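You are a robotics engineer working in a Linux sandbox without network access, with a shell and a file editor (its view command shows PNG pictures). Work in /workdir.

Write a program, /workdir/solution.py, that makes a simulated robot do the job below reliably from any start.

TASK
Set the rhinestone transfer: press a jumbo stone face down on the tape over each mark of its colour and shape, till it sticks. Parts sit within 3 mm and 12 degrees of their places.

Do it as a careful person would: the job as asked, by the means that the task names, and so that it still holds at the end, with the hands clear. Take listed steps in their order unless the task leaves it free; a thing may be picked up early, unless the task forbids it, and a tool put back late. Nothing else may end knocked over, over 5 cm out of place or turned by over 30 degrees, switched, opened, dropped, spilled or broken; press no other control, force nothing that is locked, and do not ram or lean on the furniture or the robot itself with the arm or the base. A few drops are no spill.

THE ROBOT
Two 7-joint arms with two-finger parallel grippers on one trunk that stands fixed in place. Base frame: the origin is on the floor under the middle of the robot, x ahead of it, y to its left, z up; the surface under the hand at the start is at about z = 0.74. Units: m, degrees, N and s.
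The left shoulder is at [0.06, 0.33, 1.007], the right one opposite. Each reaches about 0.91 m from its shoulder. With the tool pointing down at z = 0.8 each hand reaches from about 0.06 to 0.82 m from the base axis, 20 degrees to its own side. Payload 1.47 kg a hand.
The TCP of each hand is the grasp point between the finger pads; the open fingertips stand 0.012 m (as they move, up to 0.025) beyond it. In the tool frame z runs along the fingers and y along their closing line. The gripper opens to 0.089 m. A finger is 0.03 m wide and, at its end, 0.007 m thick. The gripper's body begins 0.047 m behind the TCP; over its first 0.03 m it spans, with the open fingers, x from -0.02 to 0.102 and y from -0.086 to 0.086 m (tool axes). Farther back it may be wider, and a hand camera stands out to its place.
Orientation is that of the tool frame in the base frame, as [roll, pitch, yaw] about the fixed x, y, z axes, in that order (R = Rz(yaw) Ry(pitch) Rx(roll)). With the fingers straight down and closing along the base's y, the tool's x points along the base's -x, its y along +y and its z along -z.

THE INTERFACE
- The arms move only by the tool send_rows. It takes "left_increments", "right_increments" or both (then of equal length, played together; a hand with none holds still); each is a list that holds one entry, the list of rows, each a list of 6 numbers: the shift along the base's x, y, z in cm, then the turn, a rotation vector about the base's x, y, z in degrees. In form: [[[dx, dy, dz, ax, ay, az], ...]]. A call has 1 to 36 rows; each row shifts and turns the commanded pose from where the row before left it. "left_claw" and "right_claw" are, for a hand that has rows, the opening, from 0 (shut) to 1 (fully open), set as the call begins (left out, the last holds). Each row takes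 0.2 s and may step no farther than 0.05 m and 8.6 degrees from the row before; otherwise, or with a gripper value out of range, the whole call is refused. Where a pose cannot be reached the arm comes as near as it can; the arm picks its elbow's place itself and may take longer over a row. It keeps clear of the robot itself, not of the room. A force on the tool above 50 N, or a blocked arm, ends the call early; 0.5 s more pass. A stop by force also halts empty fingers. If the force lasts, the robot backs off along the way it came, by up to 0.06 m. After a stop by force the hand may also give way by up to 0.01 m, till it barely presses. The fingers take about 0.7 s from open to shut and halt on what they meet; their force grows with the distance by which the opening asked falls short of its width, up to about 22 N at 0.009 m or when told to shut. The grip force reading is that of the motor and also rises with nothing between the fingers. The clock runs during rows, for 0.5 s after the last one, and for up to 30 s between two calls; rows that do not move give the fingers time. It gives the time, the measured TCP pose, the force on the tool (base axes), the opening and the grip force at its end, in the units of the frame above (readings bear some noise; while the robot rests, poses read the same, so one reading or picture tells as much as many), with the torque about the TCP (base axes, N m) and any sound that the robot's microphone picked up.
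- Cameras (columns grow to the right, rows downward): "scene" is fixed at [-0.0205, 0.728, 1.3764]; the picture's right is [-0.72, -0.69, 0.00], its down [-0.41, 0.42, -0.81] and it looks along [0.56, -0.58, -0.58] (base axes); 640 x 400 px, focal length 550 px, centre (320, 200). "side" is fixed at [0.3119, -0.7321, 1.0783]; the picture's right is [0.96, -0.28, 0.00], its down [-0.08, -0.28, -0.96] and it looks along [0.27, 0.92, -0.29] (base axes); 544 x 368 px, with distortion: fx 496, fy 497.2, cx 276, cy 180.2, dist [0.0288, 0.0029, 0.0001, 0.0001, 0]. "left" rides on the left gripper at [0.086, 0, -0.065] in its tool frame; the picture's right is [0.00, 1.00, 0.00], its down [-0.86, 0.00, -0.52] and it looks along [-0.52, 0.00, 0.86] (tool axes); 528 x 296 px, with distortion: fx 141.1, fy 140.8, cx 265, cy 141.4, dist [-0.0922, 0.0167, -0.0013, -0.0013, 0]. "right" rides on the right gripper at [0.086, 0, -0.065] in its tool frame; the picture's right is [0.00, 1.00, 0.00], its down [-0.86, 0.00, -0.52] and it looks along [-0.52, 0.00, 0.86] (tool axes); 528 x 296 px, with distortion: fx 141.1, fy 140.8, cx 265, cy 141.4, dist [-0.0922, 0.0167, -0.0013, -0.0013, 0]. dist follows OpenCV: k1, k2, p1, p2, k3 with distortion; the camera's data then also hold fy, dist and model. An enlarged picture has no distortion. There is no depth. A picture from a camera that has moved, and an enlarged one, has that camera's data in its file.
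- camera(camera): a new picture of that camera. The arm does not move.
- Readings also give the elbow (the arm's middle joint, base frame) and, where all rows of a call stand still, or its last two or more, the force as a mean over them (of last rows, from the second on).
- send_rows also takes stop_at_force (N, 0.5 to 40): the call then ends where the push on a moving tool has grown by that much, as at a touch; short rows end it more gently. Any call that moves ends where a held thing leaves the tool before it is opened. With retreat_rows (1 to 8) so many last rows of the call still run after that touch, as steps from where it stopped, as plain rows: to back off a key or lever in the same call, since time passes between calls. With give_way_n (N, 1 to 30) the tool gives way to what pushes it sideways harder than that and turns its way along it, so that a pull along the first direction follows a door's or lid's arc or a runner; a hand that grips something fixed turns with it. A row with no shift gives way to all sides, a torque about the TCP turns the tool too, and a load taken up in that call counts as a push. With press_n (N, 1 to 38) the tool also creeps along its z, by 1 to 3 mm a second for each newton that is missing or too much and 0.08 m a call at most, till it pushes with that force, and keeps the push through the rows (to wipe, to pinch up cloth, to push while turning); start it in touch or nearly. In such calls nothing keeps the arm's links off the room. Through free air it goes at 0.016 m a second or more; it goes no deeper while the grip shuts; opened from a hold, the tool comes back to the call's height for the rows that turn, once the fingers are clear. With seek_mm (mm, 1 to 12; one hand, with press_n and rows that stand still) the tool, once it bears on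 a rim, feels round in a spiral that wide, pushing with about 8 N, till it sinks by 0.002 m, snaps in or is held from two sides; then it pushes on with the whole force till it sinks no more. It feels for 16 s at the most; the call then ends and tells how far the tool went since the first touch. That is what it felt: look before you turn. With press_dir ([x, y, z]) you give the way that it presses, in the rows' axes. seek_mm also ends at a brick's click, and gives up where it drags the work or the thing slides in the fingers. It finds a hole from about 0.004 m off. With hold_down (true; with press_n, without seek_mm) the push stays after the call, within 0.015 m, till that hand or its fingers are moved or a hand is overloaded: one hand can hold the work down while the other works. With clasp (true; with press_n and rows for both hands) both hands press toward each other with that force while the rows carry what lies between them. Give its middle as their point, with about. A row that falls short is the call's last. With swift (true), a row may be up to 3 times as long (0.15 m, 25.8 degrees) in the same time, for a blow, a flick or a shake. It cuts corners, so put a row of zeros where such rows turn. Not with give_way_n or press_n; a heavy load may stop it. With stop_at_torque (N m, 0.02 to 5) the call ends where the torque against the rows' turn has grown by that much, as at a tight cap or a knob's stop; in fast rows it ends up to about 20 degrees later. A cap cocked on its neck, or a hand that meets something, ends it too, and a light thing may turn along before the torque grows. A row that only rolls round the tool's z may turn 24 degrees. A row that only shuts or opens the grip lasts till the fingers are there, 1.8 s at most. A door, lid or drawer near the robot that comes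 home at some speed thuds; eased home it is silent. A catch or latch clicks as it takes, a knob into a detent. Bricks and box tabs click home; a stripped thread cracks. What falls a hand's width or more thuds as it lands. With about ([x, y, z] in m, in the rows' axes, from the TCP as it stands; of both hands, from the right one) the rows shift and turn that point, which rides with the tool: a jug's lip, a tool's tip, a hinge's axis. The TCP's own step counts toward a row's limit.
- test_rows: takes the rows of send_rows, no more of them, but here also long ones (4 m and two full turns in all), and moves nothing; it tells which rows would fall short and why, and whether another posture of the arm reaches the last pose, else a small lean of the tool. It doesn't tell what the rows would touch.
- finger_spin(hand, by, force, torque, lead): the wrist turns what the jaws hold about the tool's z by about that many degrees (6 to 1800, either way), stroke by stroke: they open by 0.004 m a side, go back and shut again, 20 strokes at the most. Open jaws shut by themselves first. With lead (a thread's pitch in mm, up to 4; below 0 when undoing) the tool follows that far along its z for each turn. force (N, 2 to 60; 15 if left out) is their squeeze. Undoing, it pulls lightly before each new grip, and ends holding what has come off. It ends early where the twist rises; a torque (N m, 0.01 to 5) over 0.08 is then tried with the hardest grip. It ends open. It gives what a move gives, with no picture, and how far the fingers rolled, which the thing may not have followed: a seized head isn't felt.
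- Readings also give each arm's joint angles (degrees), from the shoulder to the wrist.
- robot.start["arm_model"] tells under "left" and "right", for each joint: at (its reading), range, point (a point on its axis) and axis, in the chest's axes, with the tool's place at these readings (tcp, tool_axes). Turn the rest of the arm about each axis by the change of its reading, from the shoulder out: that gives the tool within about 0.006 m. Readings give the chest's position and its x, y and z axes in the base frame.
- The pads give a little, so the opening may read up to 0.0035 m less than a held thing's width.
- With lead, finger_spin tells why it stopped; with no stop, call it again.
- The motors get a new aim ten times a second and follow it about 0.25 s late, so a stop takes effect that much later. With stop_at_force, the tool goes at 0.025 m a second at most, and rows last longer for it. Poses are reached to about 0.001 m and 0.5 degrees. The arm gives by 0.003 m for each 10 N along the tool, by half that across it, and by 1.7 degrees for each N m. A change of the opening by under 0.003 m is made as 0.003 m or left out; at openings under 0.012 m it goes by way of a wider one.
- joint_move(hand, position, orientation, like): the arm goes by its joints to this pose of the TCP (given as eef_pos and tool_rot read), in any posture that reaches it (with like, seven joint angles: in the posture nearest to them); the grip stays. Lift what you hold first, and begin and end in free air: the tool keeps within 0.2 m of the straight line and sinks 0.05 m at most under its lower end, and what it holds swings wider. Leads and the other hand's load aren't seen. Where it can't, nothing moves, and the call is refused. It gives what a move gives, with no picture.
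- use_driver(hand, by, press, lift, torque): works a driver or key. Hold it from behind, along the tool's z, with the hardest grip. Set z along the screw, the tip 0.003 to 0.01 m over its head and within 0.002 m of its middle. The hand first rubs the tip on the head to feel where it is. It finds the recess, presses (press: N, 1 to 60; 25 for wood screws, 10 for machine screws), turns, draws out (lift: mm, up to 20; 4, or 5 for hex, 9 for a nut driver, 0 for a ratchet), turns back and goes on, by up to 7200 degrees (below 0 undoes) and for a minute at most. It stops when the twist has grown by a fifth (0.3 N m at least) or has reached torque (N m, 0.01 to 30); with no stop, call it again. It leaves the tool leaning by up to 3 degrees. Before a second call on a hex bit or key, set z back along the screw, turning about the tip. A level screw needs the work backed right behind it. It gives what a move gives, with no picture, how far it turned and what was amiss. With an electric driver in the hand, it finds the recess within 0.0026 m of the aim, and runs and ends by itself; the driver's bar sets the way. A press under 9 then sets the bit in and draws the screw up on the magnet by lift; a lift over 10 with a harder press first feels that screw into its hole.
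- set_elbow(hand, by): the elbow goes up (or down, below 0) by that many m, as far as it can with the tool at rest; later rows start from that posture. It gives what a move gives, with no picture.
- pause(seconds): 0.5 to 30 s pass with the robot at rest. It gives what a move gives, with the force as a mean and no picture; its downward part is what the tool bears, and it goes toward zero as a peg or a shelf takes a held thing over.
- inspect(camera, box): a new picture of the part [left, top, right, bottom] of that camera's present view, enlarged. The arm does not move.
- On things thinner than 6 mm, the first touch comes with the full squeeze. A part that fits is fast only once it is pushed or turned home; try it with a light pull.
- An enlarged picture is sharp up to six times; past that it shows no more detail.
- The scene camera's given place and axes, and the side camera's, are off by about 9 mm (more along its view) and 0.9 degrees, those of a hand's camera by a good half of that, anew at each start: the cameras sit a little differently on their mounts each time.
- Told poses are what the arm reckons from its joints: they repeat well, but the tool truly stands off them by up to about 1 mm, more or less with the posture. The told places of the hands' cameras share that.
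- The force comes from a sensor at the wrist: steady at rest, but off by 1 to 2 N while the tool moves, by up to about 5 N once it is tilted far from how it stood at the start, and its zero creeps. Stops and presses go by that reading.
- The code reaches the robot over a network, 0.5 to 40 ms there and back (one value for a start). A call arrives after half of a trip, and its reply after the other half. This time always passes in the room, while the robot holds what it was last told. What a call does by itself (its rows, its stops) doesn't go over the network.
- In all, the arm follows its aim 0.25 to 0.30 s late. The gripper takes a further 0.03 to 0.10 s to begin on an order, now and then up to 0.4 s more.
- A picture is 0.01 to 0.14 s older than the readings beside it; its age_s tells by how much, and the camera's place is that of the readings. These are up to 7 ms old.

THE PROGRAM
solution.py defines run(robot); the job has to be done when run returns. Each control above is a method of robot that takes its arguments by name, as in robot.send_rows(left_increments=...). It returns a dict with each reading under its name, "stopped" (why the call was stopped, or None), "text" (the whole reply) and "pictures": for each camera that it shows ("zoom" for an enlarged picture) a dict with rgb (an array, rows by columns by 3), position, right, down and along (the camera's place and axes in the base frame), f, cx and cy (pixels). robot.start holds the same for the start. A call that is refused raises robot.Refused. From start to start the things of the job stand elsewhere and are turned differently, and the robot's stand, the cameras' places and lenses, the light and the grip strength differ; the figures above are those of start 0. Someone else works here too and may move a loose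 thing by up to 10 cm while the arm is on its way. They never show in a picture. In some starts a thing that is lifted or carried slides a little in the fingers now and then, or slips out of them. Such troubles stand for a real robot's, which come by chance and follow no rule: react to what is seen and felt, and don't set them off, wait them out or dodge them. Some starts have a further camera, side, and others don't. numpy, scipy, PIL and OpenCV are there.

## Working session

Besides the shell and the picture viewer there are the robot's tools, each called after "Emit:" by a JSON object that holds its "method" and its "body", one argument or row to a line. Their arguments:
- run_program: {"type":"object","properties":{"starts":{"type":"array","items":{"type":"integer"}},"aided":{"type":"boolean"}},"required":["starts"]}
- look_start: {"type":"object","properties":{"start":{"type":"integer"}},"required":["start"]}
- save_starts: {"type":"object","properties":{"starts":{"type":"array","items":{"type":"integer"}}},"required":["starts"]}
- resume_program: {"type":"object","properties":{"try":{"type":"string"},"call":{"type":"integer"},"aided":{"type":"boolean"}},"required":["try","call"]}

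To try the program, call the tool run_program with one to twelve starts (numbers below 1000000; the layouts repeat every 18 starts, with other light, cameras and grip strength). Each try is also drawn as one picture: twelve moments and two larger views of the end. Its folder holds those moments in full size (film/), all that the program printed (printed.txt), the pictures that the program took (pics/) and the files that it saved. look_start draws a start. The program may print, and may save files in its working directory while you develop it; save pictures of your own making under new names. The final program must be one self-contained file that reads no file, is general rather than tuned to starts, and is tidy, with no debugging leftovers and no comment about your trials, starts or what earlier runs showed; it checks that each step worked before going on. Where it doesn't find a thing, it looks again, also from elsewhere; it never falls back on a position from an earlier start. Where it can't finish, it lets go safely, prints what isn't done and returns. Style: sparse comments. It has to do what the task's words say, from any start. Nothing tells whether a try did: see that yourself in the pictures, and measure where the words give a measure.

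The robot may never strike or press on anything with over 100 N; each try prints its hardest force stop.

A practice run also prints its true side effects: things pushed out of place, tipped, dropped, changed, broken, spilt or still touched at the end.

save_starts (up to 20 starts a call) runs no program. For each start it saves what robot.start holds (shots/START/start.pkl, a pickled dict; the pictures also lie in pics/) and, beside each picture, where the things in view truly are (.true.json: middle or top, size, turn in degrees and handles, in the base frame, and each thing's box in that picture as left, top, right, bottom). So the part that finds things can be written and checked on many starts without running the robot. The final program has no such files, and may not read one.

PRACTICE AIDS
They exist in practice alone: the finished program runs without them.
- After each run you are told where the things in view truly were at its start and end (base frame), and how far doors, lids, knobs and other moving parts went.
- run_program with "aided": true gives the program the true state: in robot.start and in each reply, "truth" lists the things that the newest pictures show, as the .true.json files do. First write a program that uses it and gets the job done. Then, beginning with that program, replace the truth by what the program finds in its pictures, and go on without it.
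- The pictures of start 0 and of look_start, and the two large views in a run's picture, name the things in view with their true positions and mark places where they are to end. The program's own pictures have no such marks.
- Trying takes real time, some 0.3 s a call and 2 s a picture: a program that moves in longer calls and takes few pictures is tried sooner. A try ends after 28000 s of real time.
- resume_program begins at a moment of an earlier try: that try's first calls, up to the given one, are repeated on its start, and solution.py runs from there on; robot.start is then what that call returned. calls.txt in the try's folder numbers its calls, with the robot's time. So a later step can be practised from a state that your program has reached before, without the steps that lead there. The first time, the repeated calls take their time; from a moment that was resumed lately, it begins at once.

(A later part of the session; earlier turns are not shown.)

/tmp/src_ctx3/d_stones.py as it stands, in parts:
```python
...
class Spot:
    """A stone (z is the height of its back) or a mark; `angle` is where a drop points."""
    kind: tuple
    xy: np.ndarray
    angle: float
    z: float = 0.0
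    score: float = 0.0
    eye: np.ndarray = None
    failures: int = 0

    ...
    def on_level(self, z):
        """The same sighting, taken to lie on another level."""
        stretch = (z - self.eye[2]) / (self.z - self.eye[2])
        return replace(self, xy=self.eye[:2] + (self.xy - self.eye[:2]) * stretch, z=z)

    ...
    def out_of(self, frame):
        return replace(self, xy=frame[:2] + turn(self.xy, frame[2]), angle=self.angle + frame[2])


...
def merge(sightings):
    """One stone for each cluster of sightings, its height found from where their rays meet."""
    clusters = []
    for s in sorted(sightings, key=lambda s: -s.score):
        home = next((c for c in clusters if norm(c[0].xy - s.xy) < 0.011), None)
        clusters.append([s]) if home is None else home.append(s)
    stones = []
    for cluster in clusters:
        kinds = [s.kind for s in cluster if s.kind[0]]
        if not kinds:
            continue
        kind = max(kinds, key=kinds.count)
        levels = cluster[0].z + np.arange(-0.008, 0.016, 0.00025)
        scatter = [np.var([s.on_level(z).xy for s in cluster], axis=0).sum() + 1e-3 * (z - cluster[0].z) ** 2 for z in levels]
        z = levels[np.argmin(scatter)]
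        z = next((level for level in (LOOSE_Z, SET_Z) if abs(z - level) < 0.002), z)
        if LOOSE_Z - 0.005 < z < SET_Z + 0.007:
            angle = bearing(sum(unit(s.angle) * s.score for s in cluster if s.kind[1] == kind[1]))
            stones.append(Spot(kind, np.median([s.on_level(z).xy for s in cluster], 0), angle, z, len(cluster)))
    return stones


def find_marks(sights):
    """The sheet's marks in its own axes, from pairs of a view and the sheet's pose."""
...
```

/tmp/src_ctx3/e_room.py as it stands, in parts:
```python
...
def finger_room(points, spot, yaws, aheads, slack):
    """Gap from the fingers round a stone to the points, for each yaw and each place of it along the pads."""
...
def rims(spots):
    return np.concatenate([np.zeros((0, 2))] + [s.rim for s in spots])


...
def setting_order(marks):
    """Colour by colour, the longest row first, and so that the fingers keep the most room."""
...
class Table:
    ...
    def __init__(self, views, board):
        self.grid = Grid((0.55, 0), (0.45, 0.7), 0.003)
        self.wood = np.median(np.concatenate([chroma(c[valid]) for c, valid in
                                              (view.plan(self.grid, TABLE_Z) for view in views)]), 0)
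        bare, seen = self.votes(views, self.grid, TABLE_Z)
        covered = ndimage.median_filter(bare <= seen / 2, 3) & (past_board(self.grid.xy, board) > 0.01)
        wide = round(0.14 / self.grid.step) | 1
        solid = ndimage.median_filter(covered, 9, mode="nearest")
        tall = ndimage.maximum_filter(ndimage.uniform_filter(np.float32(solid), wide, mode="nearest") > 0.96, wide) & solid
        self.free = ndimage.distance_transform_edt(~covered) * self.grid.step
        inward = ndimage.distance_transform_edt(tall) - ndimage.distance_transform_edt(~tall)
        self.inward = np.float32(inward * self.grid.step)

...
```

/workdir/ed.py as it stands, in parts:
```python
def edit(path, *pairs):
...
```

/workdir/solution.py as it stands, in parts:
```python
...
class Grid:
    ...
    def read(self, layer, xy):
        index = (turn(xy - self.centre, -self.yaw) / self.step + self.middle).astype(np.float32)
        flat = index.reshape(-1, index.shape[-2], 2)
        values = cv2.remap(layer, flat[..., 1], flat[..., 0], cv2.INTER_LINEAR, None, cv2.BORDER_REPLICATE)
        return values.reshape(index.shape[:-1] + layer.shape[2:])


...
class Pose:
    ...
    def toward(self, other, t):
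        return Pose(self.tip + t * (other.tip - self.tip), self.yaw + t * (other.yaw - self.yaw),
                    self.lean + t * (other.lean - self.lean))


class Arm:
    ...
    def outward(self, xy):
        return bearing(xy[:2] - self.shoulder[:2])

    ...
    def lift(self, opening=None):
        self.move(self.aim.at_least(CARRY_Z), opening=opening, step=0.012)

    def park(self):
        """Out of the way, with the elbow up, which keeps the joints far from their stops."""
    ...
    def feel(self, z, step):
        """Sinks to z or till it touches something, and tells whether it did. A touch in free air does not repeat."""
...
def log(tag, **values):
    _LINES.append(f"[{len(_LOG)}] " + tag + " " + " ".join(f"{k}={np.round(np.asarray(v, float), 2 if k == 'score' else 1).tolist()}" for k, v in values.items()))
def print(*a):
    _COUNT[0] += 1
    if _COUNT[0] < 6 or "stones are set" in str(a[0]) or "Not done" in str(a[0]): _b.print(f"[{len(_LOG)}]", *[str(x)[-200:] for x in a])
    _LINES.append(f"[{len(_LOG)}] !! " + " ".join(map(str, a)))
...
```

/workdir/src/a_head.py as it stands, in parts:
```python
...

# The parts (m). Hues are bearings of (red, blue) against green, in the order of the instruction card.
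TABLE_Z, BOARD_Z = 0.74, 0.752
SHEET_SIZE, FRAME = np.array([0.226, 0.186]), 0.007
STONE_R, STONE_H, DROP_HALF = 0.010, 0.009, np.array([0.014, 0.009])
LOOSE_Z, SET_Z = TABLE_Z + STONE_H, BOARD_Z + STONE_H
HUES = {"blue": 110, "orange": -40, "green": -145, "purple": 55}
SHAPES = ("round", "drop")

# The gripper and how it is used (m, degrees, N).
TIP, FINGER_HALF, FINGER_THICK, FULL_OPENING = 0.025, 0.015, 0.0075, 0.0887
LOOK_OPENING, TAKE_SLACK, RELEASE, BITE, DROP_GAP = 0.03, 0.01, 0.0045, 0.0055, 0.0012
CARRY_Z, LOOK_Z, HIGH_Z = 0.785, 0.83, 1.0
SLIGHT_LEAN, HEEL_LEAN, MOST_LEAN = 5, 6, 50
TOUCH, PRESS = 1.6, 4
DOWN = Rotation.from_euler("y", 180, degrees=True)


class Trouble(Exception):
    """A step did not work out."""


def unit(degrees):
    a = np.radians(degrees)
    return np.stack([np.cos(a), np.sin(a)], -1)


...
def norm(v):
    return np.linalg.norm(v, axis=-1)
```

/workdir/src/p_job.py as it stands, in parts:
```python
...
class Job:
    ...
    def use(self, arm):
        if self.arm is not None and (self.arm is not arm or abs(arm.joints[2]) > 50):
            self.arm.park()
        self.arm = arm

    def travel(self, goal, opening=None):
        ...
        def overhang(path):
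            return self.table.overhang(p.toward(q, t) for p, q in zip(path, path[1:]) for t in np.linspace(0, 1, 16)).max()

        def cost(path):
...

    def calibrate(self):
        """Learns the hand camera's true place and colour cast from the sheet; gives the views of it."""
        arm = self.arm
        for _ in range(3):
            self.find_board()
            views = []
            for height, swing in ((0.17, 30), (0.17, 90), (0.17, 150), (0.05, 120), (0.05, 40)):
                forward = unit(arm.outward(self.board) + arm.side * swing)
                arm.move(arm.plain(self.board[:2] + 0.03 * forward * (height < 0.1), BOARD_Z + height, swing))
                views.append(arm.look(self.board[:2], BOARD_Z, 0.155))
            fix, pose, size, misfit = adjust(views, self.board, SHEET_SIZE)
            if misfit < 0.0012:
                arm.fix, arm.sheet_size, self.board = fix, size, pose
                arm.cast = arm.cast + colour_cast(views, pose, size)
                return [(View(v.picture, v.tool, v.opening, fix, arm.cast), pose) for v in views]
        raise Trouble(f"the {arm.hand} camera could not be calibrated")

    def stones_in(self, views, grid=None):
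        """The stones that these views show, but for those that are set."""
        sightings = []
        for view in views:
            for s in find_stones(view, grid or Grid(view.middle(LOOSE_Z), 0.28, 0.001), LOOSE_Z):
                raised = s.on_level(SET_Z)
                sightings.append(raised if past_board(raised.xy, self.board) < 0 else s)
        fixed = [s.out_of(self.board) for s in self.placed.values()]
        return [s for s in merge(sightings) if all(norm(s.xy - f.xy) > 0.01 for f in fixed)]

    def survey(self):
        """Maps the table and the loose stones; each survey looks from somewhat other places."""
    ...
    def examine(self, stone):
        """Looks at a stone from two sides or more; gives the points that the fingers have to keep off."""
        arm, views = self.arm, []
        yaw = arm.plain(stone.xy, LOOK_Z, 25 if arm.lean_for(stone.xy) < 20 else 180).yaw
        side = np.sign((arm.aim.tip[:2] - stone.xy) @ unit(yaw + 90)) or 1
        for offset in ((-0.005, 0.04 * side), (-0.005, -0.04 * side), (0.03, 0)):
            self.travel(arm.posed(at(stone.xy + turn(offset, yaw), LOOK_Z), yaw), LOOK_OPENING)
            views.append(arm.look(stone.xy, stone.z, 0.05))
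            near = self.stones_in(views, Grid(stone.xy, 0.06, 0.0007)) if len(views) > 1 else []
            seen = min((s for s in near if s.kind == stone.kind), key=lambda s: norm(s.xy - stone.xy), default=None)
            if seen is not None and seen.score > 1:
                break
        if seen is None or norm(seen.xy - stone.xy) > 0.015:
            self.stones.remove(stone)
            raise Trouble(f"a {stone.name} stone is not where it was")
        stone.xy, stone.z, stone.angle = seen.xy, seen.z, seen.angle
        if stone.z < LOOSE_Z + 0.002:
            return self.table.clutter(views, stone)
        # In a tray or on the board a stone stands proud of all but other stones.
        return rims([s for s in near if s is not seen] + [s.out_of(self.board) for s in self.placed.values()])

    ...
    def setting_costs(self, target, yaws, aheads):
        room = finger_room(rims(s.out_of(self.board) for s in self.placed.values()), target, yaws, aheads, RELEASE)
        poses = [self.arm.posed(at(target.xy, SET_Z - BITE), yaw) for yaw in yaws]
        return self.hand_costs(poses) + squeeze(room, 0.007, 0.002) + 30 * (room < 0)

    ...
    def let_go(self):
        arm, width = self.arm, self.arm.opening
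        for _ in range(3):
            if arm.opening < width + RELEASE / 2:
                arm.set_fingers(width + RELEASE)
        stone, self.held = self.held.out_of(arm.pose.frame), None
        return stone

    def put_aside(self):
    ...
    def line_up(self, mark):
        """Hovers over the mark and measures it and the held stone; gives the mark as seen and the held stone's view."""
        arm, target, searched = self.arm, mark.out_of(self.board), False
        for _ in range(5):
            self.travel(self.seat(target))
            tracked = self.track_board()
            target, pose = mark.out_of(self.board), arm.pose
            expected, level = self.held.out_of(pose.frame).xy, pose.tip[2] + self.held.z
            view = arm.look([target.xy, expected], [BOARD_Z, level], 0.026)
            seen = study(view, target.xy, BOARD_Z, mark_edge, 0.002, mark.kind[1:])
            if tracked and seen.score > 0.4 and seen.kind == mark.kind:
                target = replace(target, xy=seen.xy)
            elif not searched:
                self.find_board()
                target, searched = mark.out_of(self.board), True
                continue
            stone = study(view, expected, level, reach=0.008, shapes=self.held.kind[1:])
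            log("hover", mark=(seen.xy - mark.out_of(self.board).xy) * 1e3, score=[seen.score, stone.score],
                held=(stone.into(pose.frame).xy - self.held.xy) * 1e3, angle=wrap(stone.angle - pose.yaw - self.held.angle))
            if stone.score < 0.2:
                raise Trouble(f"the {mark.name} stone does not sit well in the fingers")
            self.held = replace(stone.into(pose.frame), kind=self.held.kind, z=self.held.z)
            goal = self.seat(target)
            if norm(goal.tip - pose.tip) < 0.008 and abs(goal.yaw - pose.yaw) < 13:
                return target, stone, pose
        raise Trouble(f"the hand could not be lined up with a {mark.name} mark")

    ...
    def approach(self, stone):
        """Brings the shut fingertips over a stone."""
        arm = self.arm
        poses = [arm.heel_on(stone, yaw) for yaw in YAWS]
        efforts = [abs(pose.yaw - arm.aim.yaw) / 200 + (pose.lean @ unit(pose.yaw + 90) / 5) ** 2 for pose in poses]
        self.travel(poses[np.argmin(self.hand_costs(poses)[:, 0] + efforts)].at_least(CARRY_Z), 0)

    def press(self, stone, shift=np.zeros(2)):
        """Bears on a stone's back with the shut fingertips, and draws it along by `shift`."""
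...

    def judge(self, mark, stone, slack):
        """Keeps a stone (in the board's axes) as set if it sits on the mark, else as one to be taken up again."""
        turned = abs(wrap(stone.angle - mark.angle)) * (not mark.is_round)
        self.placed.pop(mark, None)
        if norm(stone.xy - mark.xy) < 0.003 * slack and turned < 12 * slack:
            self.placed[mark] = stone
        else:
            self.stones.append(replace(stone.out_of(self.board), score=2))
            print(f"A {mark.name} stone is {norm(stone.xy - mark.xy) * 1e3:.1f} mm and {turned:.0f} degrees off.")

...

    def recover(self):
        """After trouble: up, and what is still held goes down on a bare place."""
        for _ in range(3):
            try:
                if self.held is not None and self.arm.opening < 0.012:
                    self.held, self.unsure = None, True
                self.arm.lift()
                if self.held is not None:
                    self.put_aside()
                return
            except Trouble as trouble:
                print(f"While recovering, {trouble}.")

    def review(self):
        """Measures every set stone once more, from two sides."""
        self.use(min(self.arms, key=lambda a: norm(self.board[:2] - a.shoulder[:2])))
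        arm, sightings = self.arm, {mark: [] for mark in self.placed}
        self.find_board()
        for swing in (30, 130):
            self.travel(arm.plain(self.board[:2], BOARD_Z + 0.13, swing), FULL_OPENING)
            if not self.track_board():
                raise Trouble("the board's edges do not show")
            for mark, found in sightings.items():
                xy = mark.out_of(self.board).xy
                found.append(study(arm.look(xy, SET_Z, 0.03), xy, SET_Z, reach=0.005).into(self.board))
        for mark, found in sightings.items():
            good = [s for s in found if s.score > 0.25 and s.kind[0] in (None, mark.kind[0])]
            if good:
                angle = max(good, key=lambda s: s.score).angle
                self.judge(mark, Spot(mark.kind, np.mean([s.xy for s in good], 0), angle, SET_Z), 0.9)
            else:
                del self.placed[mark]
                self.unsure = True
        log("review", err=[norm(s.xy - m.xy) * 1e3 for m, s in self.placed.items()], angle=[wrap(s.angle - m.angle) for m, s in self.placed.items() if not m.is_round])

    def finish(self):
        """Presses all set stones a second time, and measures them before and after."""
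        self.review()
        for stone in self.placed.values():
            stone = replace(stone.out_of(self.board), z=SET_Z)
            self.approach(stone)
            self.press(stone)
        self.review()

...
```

View /workdir/runs/034_start15/film.png

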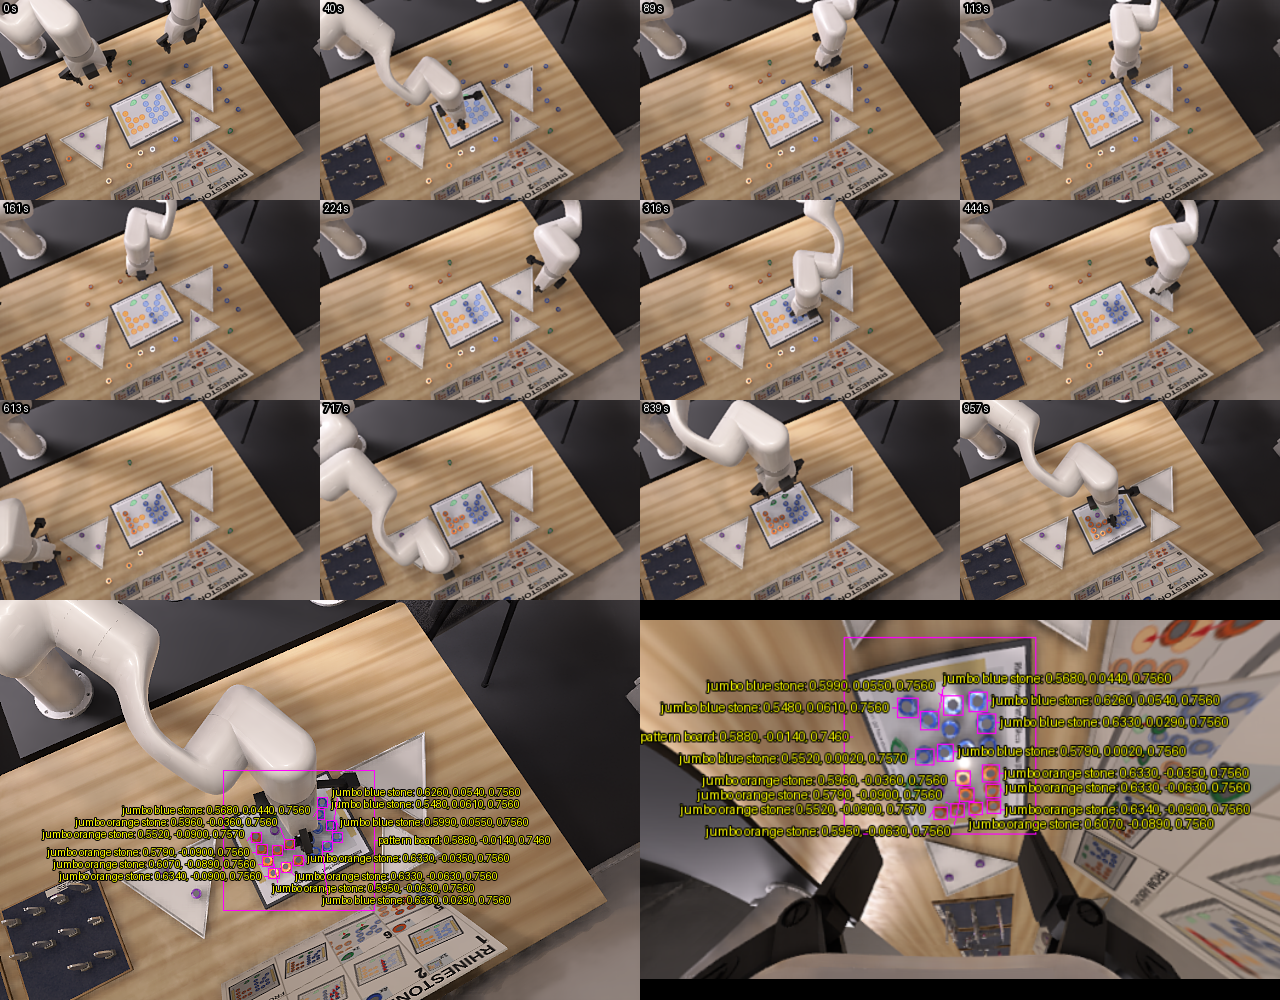

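```bash
cd /workdir && python3 - <<'E'
from ed import edit
edit('src/a_head.py',
 (("# The parts (m).", "\n\nclass Trouble"), '''# The parts (m). Hues are bearings of (red, blue) against green, in the order of the instruction card.
TABLE_Z, BOARD_Z = 0.74, 0.752
SHEET_SIZE, FRAME = np.array([0.226, 0.186]), 0.007
STONE_R, STONE_H, DROP_HALF = 0.010, 0.009, np.array([0.014, 0.009])
LOOSE_Z, SET_Z = TABLE_Z + STONE_H, BOARD_Z + STONE_H
HUES = {"blue": 110, "orange": -40, "green": -145, "purple": 55}
SHAPES = ("round", "drop")
MOST_OFF, MOST_TURNED = 0.003, 12

# The gripper and how it is used (m, degrees, N).
TIP, FINGER_HALF, FINGER_THICK, FULL_OPENING = 0.025, 0.015, 0.0075, 0.0887
LOOK_OPENING, WIDE_SLACK, NARROW_SLACK = 0.03, 0.01, 0.0045
BITE, RELEASE_GAP = 0.0055, 0.0012
CARRY_Z, LOOK_Z, HIGH_Z = 0.785, 0.83, 1.0
SLIGHT_LEAN, HEEL_LEAN, MOST_LEAN = 5, 6, 50
TOUCH, PRESS = 1.6, 4
DOWN = Rotation.from_euler("y", 180, degrees=True)
'''),
 ("axis=-1)\n", "axis=-1)\n\n"))
edit('src/d_stones.py',
 ("        scatter = [np.var([s.on_level(z).xy for s in cluster], axis=0).sum() + 1e-3 * (z - cluster[0].z) ** 2 for z in levels]\n        z = levels[np.argmin(scatter)]\n",
  "        scatter = [np.var([s.on_level(z).xy for s in cluster], axis=0).sum() for z in levels]\n        z = levels[np.argmin(scatter + 1e-3 * (levels - cluster[0].z) ** 2)]\n"),
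 ('''    """A stone (z is the height of its back) or a mark; `angle` is where a drop points."""''',
  '''    """A stone (z is the height of its back) or a mark; `kind` is colour and shape, `angle` where a drop points."""'''),
 ('''    """One stone for each cluster of sightings, its height found from where their rays meet."""''',
  '''    """One stone for each cluster of sightings: its height is where their rays meet, its score their number."""'''))
edit('src/e_room.py',
 ("        tall = ndimage.maximum_filter(ndimage.uniform_filter(np.float32(solid), wide, mode=\"nearest\") > 0.96, wide) & solid\n",
  "        cores = ndimage.uniform_filter(np.float32(solid), wide, mode=\"nearest\") > 0.96\n        tall = ndimage.maximum_filter(cores, wide) & solid\n"))
edit('src/p_job.py',
 (("    def calibrate(self):", "        for _ in range(3):"), '''    def calibrate(self, turned):
        """Learns the hand camera's true place and colour cast from the sheet; gives the views of it."""
        arm = self.arm
'''),
 ("                forward = unit(arm.outward(self.board) + arm.side * swing)\n", "                swing += turned\n                forward = unit(arm.outward(self.board) + arm.side * swing)\n"),
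 ("    def stones_in(self", '''    def read_sheet(self):
        """Reads the marks and finds the stones; looks again from other sides if there are more stones than marks."""
        sights = []
        for turned in (0, 20, 40):
            for arm in self.arms:
                self.use(arm)
                sights += self.calibrate(turned)
            self.marks = setting_order(find_marks(sights))
            self.survey()
            wanted, found = [m.kind for m in self.marks], [s.kind for s in self.stones if s.score > 1]
            if wanted and all(found.count(kind) <= wanted.count(kind) for kind in wanted):
                return
        if not self.marks:
            raise Trouble("no marks show on the sheet")

    def set_stones(self):
        return [stone.out_of(self.board) for stone in self.placed.values()]

    def stones_in(self'''),
 ("        fixed = [s.out_of(self.board) for s in self.placed.values()]\n        return [s for s in merge(sightings) if all(norm(s.xy - f.xy) > 0.01 for f in fixed)]",
  "        return [s for s in merge(sightings) if all(norm(s.xy - other.xy) > 0.01 for other in self.set_stones())]"),
 ("if s is not seen] + [s.out_of(self.board) for s in self.placed.values()])", "if s is not seen] + self.set_stones())"),
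 ("        room = finger_room(rims(s.out_of(self.board) for s in self.placed.values()), target, yaws, aheads, RELEASE)\n", "        room = finger_room(rims(self.set_stones()), target, yaws, aheads, RELEASE)\n"),
 ("            return self.table.overhang(p.toward(q, t) for p, q in zip(path, path[1:]) for t in np.linspace(0, 1, 16)).max()\n",
  "            poses = [p.toward(q, t) for p, q in zip(path, path[1:]) for t in np.linspace(0, 1, 16)]\n            return self.table.overhang(poses).max()\n"),
 ("        if norm(stone.xy - mark.xy) < 0.003 * slack and turned < 12 * slack:", "        if norm(stone.xy - mark.xy) < MOST_OFF * share and turned < MOST_TURNED * share:"),
 ("def judge(self, mark, stone, slack):", "def judge(self, mark, stone, share):"),
 ('''        """Keeps a stone (in the board's axes) as set if it sits on the mark, else as one to be taken up again."""''',
  '''        """Keeps a stone (in the board's axes) as set if it is within this share of the tolerance, else as loose."""'''),
 (("    def recover(self):", "    def review(self):"), '''    def recover(self):
        """After trouble: up, and what is still held goes down on a bare place, or else where the hand is."""
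        for _ in range(3):
            try:
                if self.held is not None and self.arm.opening < 0.012:
                    self.held, self.unsure = None, True
                self.arm.lift()
                if self.held is not None:
                    self.put_aside()
                return
            except Trouble as trouble:
                print(f"While recovering, {trouble}.")
        if self.held is not None:
            self.arm.feel(TABLE_Z, 0.001)
            self.let_go()
            self.unsure = True

    def attempt(self, action, *arguments):
        try:
            action(*arguments)
            return True
        except Trouble as trouble:
            print(f"A step failed: {trouble}.")
            self.recover()
            return False

'''),
 (("        for stone in self.placed.values():\n            stone = replace", None), '''        for stone in self.set_stones():
            self.approach(stone)
            self.press(stone)
        self.review()

    def work(self):
        for arm in self.arms:
            arm.park()
        self.read_sheet()
        for _ in range(3):
            for mark in self.marks:
                for _ in range(6):
                    if mark not in self.placed:
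                        self.attempt(self.step, mark)
            finished = self.attempt(self.finish)
            if finished and len(self.placed) == len(self.marks):
                return
        missing = [mark.name for mark in self.marks if mark not in self.placed]
        raise Trouble(f"these marks have no stone: {', '.join(missing)}" if missing else "the last pressing failed")


def run(robot):
    job = Job(robot)
    try:
        job.work()
        print(f"All {len(job.marks)} stones are set.")
    except (Trouble, robot.Refused) as trouble:
        print(f"Not done, with {len(job.placed)} of {len(job.marks)} stones set: {trouble}.")
    finally:
        if job.arm is not None:
            job.recover()
            job.attempt(job.arm.park)
'''))
import re,glob
for f in glob.glob('src/*.py'):
    s=open(f).read()
    t=re.sub(r'\bRELEASE\b','NARROW_SLACK',s); t=re.sub(r'\bTAKE_SLACK\b','WIDE_SLACK',t); t=re.sub(r'\bDROP_GAP\b','RELEASE_GAP',t)
    if t!=s: open(f,'w').write(t)
edit('src/p_job.py',
 ('''            log("hover", mark=(seen.xy - mark.out_of(self.board).xy) * 1e3, score=[seen.score, stone.score],
                held=''','''            log("hover", mark=(seen.xy - mark.out_of(self.board).xy) * 1e3, score=[seen.score, stone.score], held='''))
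E
cat > final.sh <<'E'
#!/bin/bash
cd /workdir; cat src/[a-y]_*.py | grep -v '^ *log(' > solution.py; python3 -m py_compile solution.py; awk 'length>120{print FILENAME": "FNR}' solution.py; wc -l solution.py
E
chmod +x final.sh; ./final.sh; sed -n '/^# -* the job/,$p' solution.py
```

```text
1218 solution.py
# ---------------------------------------------------------------- the job

@dataclass
class Grip:
    """`ahead` is the stone's place along the pads; a `direct` grip also suits the stone's mark."""
    xy: np.ndarray
    yaw: float
    ahead: float
    slack: float
    room: float
    direct: bool


class Job:
    def __init__(self, robot):
        self.arms = [Arm(robot, hand) for hand in ("left", "right")]
        self.arm = None
        self.board = self.table = None
        self.marks, self.stones, self.failed_grips = [], [], []
        self.placed = {}  # mark: its stone, both in the board's axes
        self.held = None  # in the hand's axes, z from the fingertips
        self.tilt = np.zeros(2)
        self.surveys = 0
        self.unsure = True

    def use(self, arm):
        if self.arm is not None and (self.arm is not arm or abs(arm.joints[2]) > 50):
            self.arm.park()
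        self.arm = arm

    def travel(self, goal, opening=None):
        """To a pose at carrying height or above, by a way that keeps the hand off the tall things."""
        arm, start = self.arm, self.arm.aim.at_least(CARRY_Z)

        def overhang(path):
            poses = [p.toward(q, t) for p, q in zip(path, path[1:]) for t in np.linspace(0, 1, 16)]
            return self.table.overhang(poses).max()

        def cost(path):
            return 50 * max(overhang(path) - allowed, 0) + sum(norm(p.tip - q.tip) for p, q in zip(path, path[1:]))

        allowed = max(overhang([start, start]), overhang([goal, goal]), -0.01) + 0.002
        paths = [[start, goal]]
        if overhang(paths[0]) > allowed:
            swings = [arm.side * (p.yaw - arm.outward(p.tip)) for p in (start, goal)]
            for xy in Grid((0.52, arm.side * 0.1), (0.16, 0.24), 0.08).xy.reshape(-1, 2):
                paths.append([start, *(arm.plain(xy, max(start.tip[2], goal.tip[2]), s) for s in swings), goal])
        arm.move(*min(paths, key=cost), opening=opening)

    # ---- looking

    def find_board(self):
        arm = self.arm
        places = [(x, y * arm.side) for y in (0, 0.15, -0.12) for x in (0.52, 0.63, 0.42)]
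        for xy in ([] if self.board is None else [self.board[:2] - [0.02, 0]]) + places:
            arm.move(arm.aim.at_least(HIGH_Z - 0.1), arm.plain(xy, HIGH_Z))
            pose = spot_sheet(arm.look(np.array(xy) + [0.02, 0], BOARD_Z, 0.22), arm.sheet_size)
            if pose is not None:
                if self.board is not None:
                    pose[2] = self.board[2] + wrap(2 * (pose[2] - self.board[2])) / 2
                self.board = pose
                return
        raise Trouble("the pattern board was not found")

    def track_board(self):
        pose = fit_sheet(self.arm.whole(), self.board, self.arm.sheet_size, 0.006)
        if pose is not None:
            self.board = pose
        return pose is not None

    def calibrate(self, turned):
        """Learns the hand camera's true place and colour cast from the sheet; gives the views of it."""
        arm = self.arm
        for _ in range(3):
            self.find_board()
            views = []
            for height, swing in ((0.17, 30), (0.17, 90), (0.17, 150), (0.05, 120), (0.05, 40)):
                swing += turned
                forward = unit(arm.outward(self.board) + arm.side * swing)
                arm.move(arm.plain(self.board[:2] + 0.03 * forward * (height < 0.1), BOARD_Z + height, swing))
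                views.append(arm.look(self.board[:2], BOARD_Z, 0.155))
            fix, pose, size, misfit = adjust(views, self.board, SHEET_SIZE)
            if misfit < 0.0012:
                arm.fix, arm.sheet_size, self.board = fix, size, pose
                arm.cast = arm.cast + colour_cast(views, pose, size)
                return [(View(v.picture, v.tool, v.opening, fix, arm.cast), pose) for v in views]
        raise Trouble(f"the {arm.hand} camera could not be calibrated")

    def read_sheet(self):
        """Reads the marks and finds the stones; looks again from other sides if there are more stones than marks."""
        sights = []
        for turned in (0, 20, 40):
            for arm in self.arms:
                self.use(arm)
                sights += self.calibrate(turned)
            self.marks = setting_order(find_marks(sights))
            self.survey()
            wanted, found = [m.kind for m in self.marks], [s.kind for s in self.stones if s.score > 1]
            if wanted and all(found.count(kind) <= wanted.count(kind) for kind in wanted):
                return
        if not self.marks:
            raise Trouble("no marks show on the sheet")

    def set_stones(self):
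        return [stone.out_of(self.board) for stone in self.placed.values()]

    def stones_in(self, views, grid=None):
        """The stones that these views show, but for those that are set."""
        sightings = []
        for view in views:
            for s in find_stones(view, grid or Grid(view.middle(LOOSE_Z), 0.28, 0.001), LOOSE_Z):
                raised = s.on_level(SET_Z)
                sightings.append(raised if past_board(raised.xy, self.board) < 0 else s)
        return [s for s in merge(sightings) if all(norm(s.xy - other.xy) > 0.01 for other in self.set_stones())]

    def survey(self):
        """Maps the table and the loose stones; each survey looks from somewhat other places."""
        views, shift = [], 0.04 * unit(self.surveys * 135) * (self.surveys > 0)
        self.surveys += 1
        for arm in sorted(self.arms, key=lambda a: a is not self.arm):
            self.use(arm)
            far = max(0.63, self.board[0] + 0.05)
            for x, y in ((0.40, 0.42), (far + 0.03, 0.40), (far, 0.10), (0.42, 0.10)):
                arm.move(arm.aim.at_least(HIGH_Z - 0.1), arm.plain(shift + (x, arm.side * y), HIGH_Z, 30),
                         opening=FULL_OPENING)
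                views += arm.tiles()
        self.find_board()
        self.table = Table(views, self.board)
        self.stones = [s for s in self.stones_in(views) if not self.table.is_tall(s.xy)]
        self.unsure = False

    def examine(self, stone):
        """Looks at a stone from two sides or more; gives the points that the fingers have to keep off."""
        arm, views = self.arm, []
        yaw = arm.plain(stone.xy, LOOK_Z, 25 if arm.lean_for(stone.xy) < 20 else 180).yaw
        side = np.sign((arm.aim.tip[:2] - stone.xy) @ unit(yaw + 90)) or 1
        for offset in ((-0.005, 0.04 * side), (-0.005, -0.04 * side), (0.03, 0)):
            self.travel(arm.posed(at(stone.xy + turn(offset, yaw), LOOK_Z), yaw), LOOK_OPENING)
            views.append(arm.look(stone.xy, stone.z, 0.05))
            near = self.stones_in(views, Grid(stone.xy, 0.06, 0.0007)) if len(views) > 1 else []
            seen = min((s for s in near if s.kind == stone.kind), key=lambda s: norm(s.xy - stone.xy), default=None)
            if seen is not None and seen.score > 1:
                break
        if seen is None or norm(seen.xy - stone.xy) > 0.015:
            self.stones.remove(stone)
            raise Trouble(f"a {stone.name} stone is not where it was")
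        stone.xy, stone.z, stone.angle = seen.xy, seen.z, seen.angle
        if stone.z < LOOSE_Z + 0.002:
            return self.table.clutter(views, stone)
        # In a tray or on the board a stone stands proud of all but other stones.
        return rims([s for s in near if s is not seen] + self.set_stones())

    # ---- planning

    def hand_costs(self, poses):
        swing = np.array([self.arm.swing(pose.yaw, pose.tip) for pose in poses])
        camera = np.array([pose.corners[-2:, 2].min() for pose in poses])
        return (swing / 200 + 100 * (abs(swing - 180) > 163) + squeeze(camera, SET_Z + 0.02, 0.004)
                + squeeze(-self.table.overhang(poses), 0.01, 0.008))[:, None]

    def setting_costs(self, target, yaws, aheads):
        room = finger_room(rims(self.set_stones()), target, yaws, aheads, NARROW_SLACK)
        poses = [self.arm.posed(at(target.xy, SET_Z - BITE), yaw) for yaw in yaws]
        return self.hand_costs(poses) + squeeze(room, 0.007, 0.002) + 30 * (room < 0)

    def grip_pose(self, stone, yaw, ahead):
        """Over a stone, at carrying height."""
        tip = at(stone.pinch(yaw)[0] - ahead * unit(yaw), CARRY_Z)
        return self.arm.posed(tip, yaw, along_pads=self.arm.lean_for(stone.xy) > SLIGHT_LEAN)

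    def plan_grip(self, stone, clutter, mark):
        """The best grip on a stone: if it can be, one that will also do to set it on the mark."""
        arm = self.arm
        poses = [self.grip_pose(stone, yaw, 0).at_height(stone.z - BITE) for yaw in YAWS]
        leans = np.array([[norm(pose.lean)] for pose in poses])
        bites = np.array([pose.depth(AHEADS)[1] for pose in poses])
        for slack in (WIDE_SLACK, NARROW_SLACK):
            room = finger_room(clutter, stone, YAWS, AHEADS, slack)
            if room.max() > 0.003:
                break
        costs = (self.hand_costs(poses) + squeeze(room, 0.005, 0.002) + 10 * (room < 0) + squeeze(bites, BITE, 0.001)
                 + (AHEADS / 0.007) ** 4 + (leans / 12) ** 2 + 100 * (leans > MOST_LEAN))
        for grip in self.failed_grips:
            if norm(grip.xy - stone.xy) < 0.005:
                apart = (wrap(2 * (YAWS - grip.yaw))[:, None] / 40) ** 2 + ((AHEADS - grip.ahead) / 0.01) ** 2
                costs += 30 * np.exp(-apart)
        skew, direct = askew(stone, YAWS)[:, None], False
        if mark is not None:
            target = mark.out_of(self.board)
            setting = self.setting_costs(target, YAWS + (target.angle - stone.angle) * (not stone.is_round), AHEADS)
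            both = costs + (setting.min(0) if stone.is_round else setting) + (skew / 14) ** 4
            upright = max(arm.lean_for(stone.xy), arm.lean_for(target.xy)) <= SLIGHT_LEAN
            direct = upright and both.min() < costs.min() + 14
        yaw, ahead = peak(-both if direct else -costs - skew / 30 - 6 * np.sin(np.radians(2 * skew)) ** 2)
        return Grip(stone.xy, YAWS[yaw], AHEADS[ahead], slack, room[yaw, ahead], direct)

    def choose(self, mark):
        """The next stone and the arm for it; a stray stone on the board goes first."""
        def cost(option):
            stone, arm = option
            leans = arm.lean_for(stone.xy), arm.lean_for(mark.out_of(self.board).xy)
            return (norm(stone.xy - arm.shoulder[:2]) + 0.15 * (arm is not self.arm) + 0.03 * sum(leans)
                    + (max(leans) > SLIGHT_LEAN) + stone.failures + 0.5 * (stone.score < 2) - 3 * strays(stone))

        def strays(stone):
            return past_board(stone.xy, self.board) < 0 and stone.kind in [m.kind for m in self.marks]

        options = [(s, arm) for s in self.stones for arm in self.arms if (s.kind == mark.kind or strays(s))
                   and s.failures < 3 and arm.side * s.xy[1] > -0.2 and arm.lean_for(s.xy) <= MOST_LEAN]
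        return min(options, key=cost, default=None)

    def free_place(self):
        """A bare place near the board that both arms reach."""
        xy = self.table.grid.xy
        room = np.minimum.reduce([self.table.free, past_board(xy, self.board)]
                                 + [norm(xy - s.xy) - STONE_R for s in self.stones])
        farthest = np.maximum(*(norm(xy - arm.shoulder[:2]) for arm in self.arms))
        cost = squeeze(room, 0.055, 0.01) + squeeze(-farthest, -0.62, 0.02) + squeeze(xy[..., 0], 0.33, 0.02)
        return xy[peak(-cost - norm(xy - self.arm.aim.tip[:2]))]

    # ---- handling

    def take(self, stone, grip):
        arm, width = self.arm, stone.pinch(grip.yaw)[1]
        self.travel(self.grip_pose(stone, grip.yaw, grip.ahead).at_least(stone.z + 0.03), width + grip.slack)
        seen = study(arm.look(stone.xy, stone.z, 0.03), stone.xy, stone.z, reach=0.004, shapes=stone.kind[1:])
        if seen.score < 0.25:
            raise Trouble(f"a {stone.name} stone is not where it was")
        stone.xy, stone.angle = seen.xy, seen.angle
        pose = self.grip_pose(stone, grip.yaw, grip.ahead)
        depth, bite = pose.depth(grip.ahead)
        arm.move(pose.at_height(stone.z - depth + STONE_H + 0.001), step=0.012)
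        if arm.feel(stone.z - depth, 0.001):
            if arm.aim.tip[2] > stone.z - depth + bite - 0.0025:
                raise Trouble(f"the fingers met something beside a {stone.name} stone")
            arm.move(arm.aim.at_height(arm.aim.tip[2] + 0.0006))
        arm.set_fingers(0)
        if not 0.014 < arm.opening < width + 0.004:
            arm.set_fingers(width + grip.slack)
            raise Trouble(f"the fingers did not get hold of a {stone.name} stone")
        self.stones.remove(stone)
        self.held = replace(stone.into(arm.pose.frame), z=stone.z - arm.pose.tip[2])
        self.tilt = turn(arm.aim.lean, -arm.aim.yaw)
        arm.lift()

    def let_go(self):
        arm, width = self.arm, self.arm.opening
        for _ in range(3):
            if arm.opening < width + NARROW_SLACK / 2:
                arm.set_fingers(width + NARROW_SLACK)
        stone, self.held = self.held.out_of(arm.pose.frame), None
        return stone

    def put_aside(self):
        arm = self.arm
        for _ in range(3):
            xy = self.free_place()
            pose = arm.plain(xy, CARRY_Z + 0.005, 25 if self.tilt[0] > -SLIGHT_LEAN else 180)
            pose.lean = turn(self.tilt, pose.yaw)
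            self.travel(pose)
            level = LOOSE_Z - self.held.z
            arm.move(pose.at_height(level + 0.014), step=0.012)
            arm.feel(level - 0.004, 0.0008)
            if arm.aim.tip[2] < level + 0.004:
                break
            self.table.free[norm(self.table.grid.xy - xy) < 0.06] = 0
            arm.lift()
        else:
            arm.feel(level - 0.004, 0.0015)
        self.stones.append(replace(self.let_go(), z=LOOSE_Z, score=2))
        arm.lift()

    def seat(self, target):
        """The pose that brings the held stone onto the target with the most room for the fingers."""
        arm, held = self.arm, self.held
        yaws = YAWS if held.is_round else np.array([target.angle - held.angle])
        costs = self.setting_costs(target, yaws, held.pinch(0)[0][:1])[:, 0] + abs(wrap(yaws - arm.aim.yaw)) / 200
        if costs.min() > 40:
            raise Trouble(f"the fingers have no room at a {target.name} mark with this grip")
        yaw = yaws[np.argmin(costs)]
        return arm.posed(at(target.xy - turn(held.xy, yaw), CARRY_Z), yaw)

    def line_up(self, mark):
        """Hovers over the mark and measures it and the held stone; gives the mark as seen and the held stone's view."""
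        arm, target, searched = self.arm, mark.out_of(self.board), False
        for _ in range(5):
            self.travel(self.seat(target))
            tracked = self.track_board()
            target, pose = mark.out_of(self.board), arm.pose
            expected, level = self.held.out_of(pose.frame).xy, pose.tip[2] + self.held.z
            view = arm.look([target.xy, expected], [BOARD_Z, level], 0.026)
            seen = study(view, target.xy, BOARD_Z, mark_edge, 0.002, mark.kind[1:])
            if tracked and seen.score > 0.4 and seen.kind == mark.kind:
                target = replace(target, xy=seen.xy)
            elif not searched:
                self.find_board()
                target, searched = mark.out_of(self.board), True
                continue
            stone = study(view, expected, level, reach=0.008, shapes=self.held.kind[1:])
            if stone.score < 0.2:
                raise Trouble(f"the {mark.name} stone does not sit well in the fingers")
            self.held = replace(stone.into(pose.frame), kind=self.held.kind, z=self.held.z)
            goal = self.seat(target)
            if norm(goal.tip - pose.tip) < 0.008 and abs(goal.yaw - pose.yaw) < 13:
                return target, stone, pose
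        raise Trouble(f"the hand could not be lined up with a {mark.name} mark")

    def lay(self, target, sighting, hover):
        """Lets the held stone go just above the tape, so that the opening fingers cannot tear it loose."""
        arm = self.arm
        for _ in range(4):
            level, goal = SET_Z - self.held.z + RELEASE_GAP, self.seat(target)
            arm.move(goal.at_height(min(level + 0.011, arm.aim.tip[2] + 0.004)), step=0.012)
            idle = arm.push
            touched = arm.feel(level, 0.0006) or arm.push - idle > 0.9
            if touched:
                # It sits lower in the fingers than thought, which also corrects its sighting.
                rise = SET_Z - arm.pose.tip[2]
                if rise < 0.001:
                    raise Trouble(f"something is in the way at a {target.name} mark")
                again = sighting.on_level(hover.tip[2] + rise).into(hover.frame)
                self.held = replace(self.held, xy=again.xy, z=rise)
            miss = self.held.out_of(arm.pose.frame).xy - target.xy
            if not touched and norm(miss) < 0.0012:
                break
        return replace(self.let_go(), z=SET_Z)

    def approach(self, stone):
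        """Brings the shut fingertips over a stone."""
        arm = self.arm
        poses = [arm.heel_on(stone, yaw) for yaw in YAWS]
        efforts = [abs(pose.yaw - arm.aim.yaw) / 200 + (pose.lean @ unit(pose.yaw + 90) / 5) ** 2 for pose in poses]
        self.travel(poses[np.argmin(self.hand_costs(poses)[:, 0] + efforts)].at_least(CARRY_Z), 0)

    def press(self, stone, shift=np.zeros(2)):
        """Bears on a stone's back with the shut fingertips, and draws it along by `shift`."""
        arm = self.arm
        pose = arm.heel_on(stone, arm.aim.yaw)
        arm.move(arm.aim.at_least(stone.z + 0.008), step=0.006)
        arm.move(pose.at_height(pose.tip[2] + 0.005), opening=0, step=0.012, wait=2)
        idle = arm.push
        if not arm.feel(pose.tip[2] - 0.003, 0.0008):
            raise Trouble(f"a {stone.name} stone is not under the fingers")
        still = [np.zeros(6)] * 3
        slide = [np.r_[shift * 10, 0, 0, 0, 0]] * 10 if shift.any() else []
        for extra in range(4):
            arm.send(still + slide + still, press_n=PRESS + extra + max(idle, 0), press_dir=[0, 0, -1])
            pressed = arm.push - idle
            if slide or pressed > 0.7 * PRESS:
                break
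        arm.aim = replace(arm.aim, tip=at(arm.aim.tip[:2] + shift, arm.pose.tip[2] - 0.0004 * pressed))
        arm.move(arm.aim.at_height(CARRY_Z), step=0.03)
        if pressed < 0.7 * PRESS and not slide:
            raise Trouble(f"a {stone.name} stone was pressed too lightly")

    def draw_clear(self, stone, clutter):
        """Draws a stone that is hemmed in over the table, away from the clutter and toward the arm."""
        paths = stone.xy + unit(YAWS)[:, None] * np.linspace(0.005, 0.03, 6)[:, None]
        crowding = squeeze(norm(paths[..., None, :] - clutter).min(-1, initial=1), 0.03, 0.01).sum(1)
        goal = paths[np.argmin(crowding + 50 * norm(paths[:, -1] - self.arm.shoulder[:2])), -1]
        self.approach(stone)
        self.press(stone, goal - stone.xy)
        stone.xy = goal

    def judge(self, mark, stone, share):
        """Keeps a stone (in the board's axes) as set if it is within this share of the tolerance, else as loose."""
        turned = abs(wrap(stone.angle - mark.angle)) * (not mark.is_round)
        self.placed.pop(mark, None)
        if norm(stone.xy - mark.xy) < MOST_OFF * share and turned < MOST_TURNED * share:
            self.placed[mark] = stone
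        else:
            self.stones.append(replace(stone.out_of(self.board), score=2))
            print(f"A {mark.name} stone is {norm(stone.xy - mark.xy) * 1e3:.1f} mm and {turned:.0f} degrees off.")

    def set_held(self, mark):
        arm = self.arm
        target, sighting, hover = self.line_up(mark)
        bias = target.into(self.board).xy - mark.xy
        self.unsure = True
        self.press(self.lay(target, sighting, hover))
        arm.move(hover, opening=LOOK_OPENING)
        if not self.track_board():
            self.find_board()
            self.travel(arm.posed(at(mark.out_of(self.board).xy, CARRY_Z), hover.yaw))
            self.track_board()
        xy = mark.out_of(self.board).xy
        stone = study(arm.look(xy, SET_Z, 0.03), xy, SET_Z, reach=0.005, shapes=mark.kind[1:])
        if stone.score < 0.25:
            raise Trouble(f"no stone shows on a {mark.name} mark")
        stone = stone.into(self.board)
        self.judge(mark, replace(stone, kind=mark.kind, xy=stone.xy - bias), 0.7)
        self.unsure = False

    def step(self, mark):
        """Moves one stone: onto the mark if it can, else to a handier place."""
        option = None if self.unsure else self.choose(mark)
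        if option is None and self.surveys < 30:
            self.survey()
            option = self.choose(mark)
        if option is None:
            raise Trouble(f"no {mark.name} stone was found")
        stone, arm = option
        self.use(arm)
        stone.failures += 1
        clutter = self.examine(stone)
        grip = self.plan_grip(stone, clutter, mark if stone.kind == mark.kind else None)
        if grip.room < 0.001 and stone.z < LOOSE_Z + 0.002 and stone.failures < 3:
            return self.draw_clear(stone, clutter)
        self.failed_grips.append(grip)
        self.take(stone, grip)
        self.failed_grips.pop()
        self.set_held(mark) if grip.direct else self.put_aside()

    def recover(self):
        """After trouble: up, and what is still held goes down on a bare place, or else where the hand is."""
        for _ in range(3):
            try:
                if self.held is not None and self.arm.opening < 0.012:
                    self.held, self.unsure = None, True
                self.arm.lift()
                if self.held is not None:
                    self.put_aside()
                return
            except Trouble as trouble:
                print(f"While recovering, {trouble}.")
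        if self.held is not None:
            self.arm.feel(TABLE_Z, 0.001)
            self.let_go()
            self.unsure = True

    def attempt(self, action, *arguments):
        try:
            action(*arguments)
            return True
        except Trouble as trouble:
            print(f"A step failed: {trouble}.")
            self.recover()
            return False

    def review(self):
        """Measures every set stone once more, from two sides."""
        self.use(min(self.arms, key=lambda a: norm(self.board[:2] - a.shoulder[:2])))
        arm, sightings = self.arm, {mark: [] for mark in self.placed}
        self.find_board()
        for swing in (30, 130):
            self.travel(arm.plain(self.board[:2], BOARD_Z + 0.13, swing), FULL_OPENING)
            if not self.track_board():
                raise Trouble("the board's edges do not show")
            for mark, found in sightings.items():
                xy = mark.out_of(self.board).xy
                found.append(study(arm.look(xy, SET_Z, 0.03), xy, SET_Z, reach=0.005).into(self.board))
        for mark, found in sightings.items():
            good = [s for s in found if s.score > 0.25 and s.kind[0] in (None, mark.kind[0])]
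            if good:
                angle = max(good, key=lambda s: s.score).angle
                self.judge(mark, Spot(mark.kind, np.mean([s.xy for s in good], 0), angle, SET_Z), 0.9)
            else:
                del self.placed[mark]
                self.unsure = True

    def finish(self):
        """Presses all set stones a second time, and measures them before and after."""
        self.review()
        for stone in self.set_stones():
            self.approach(stone)
            self.press(stone)
        self.review()

    def work(self):
        for arm in self.arms:
            arm.park()
        self.read_sheet()
        for _ in range(3):
            for mark in self.marks:
                for _ in range(6):
                    if mark not in self.placed:
                        self.attempt(self.step, mark)
            finished = self.attempt(self.finish)
            if finished and len(self.placed) == len(self.marks):
                return
        missing = [mark.name for mark in self.marks if mark not in self.placed]
        raise Trouble(f"these marks have no stone: {', '.join(missing)}" if missing else "the last pressing failed")


def run(robot):
    job = Job(robot)
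    try:
        job.work()
        print(f"All {len(job.marks)} stones are set.")
    except (Trouble, robot.Refused) as trouble:
        print(f"Not done, with {len(job.placed)} of {len(job.marks)} stones set: {trouble}.")
    finally:
        if job.arm is not None:
            job.recover()
            job.attempt(job.arm.park)
```

```bash
cd /workdir && ./final.sh && wc -l solution.py && python -c "import ast;ast.parse(open('solution.py').read())" && python -m pyflakes solution.py 2>&1 | head
```

```text
1218 solution.py
1218 solution.py
python3.13: No module named pyflakes
```

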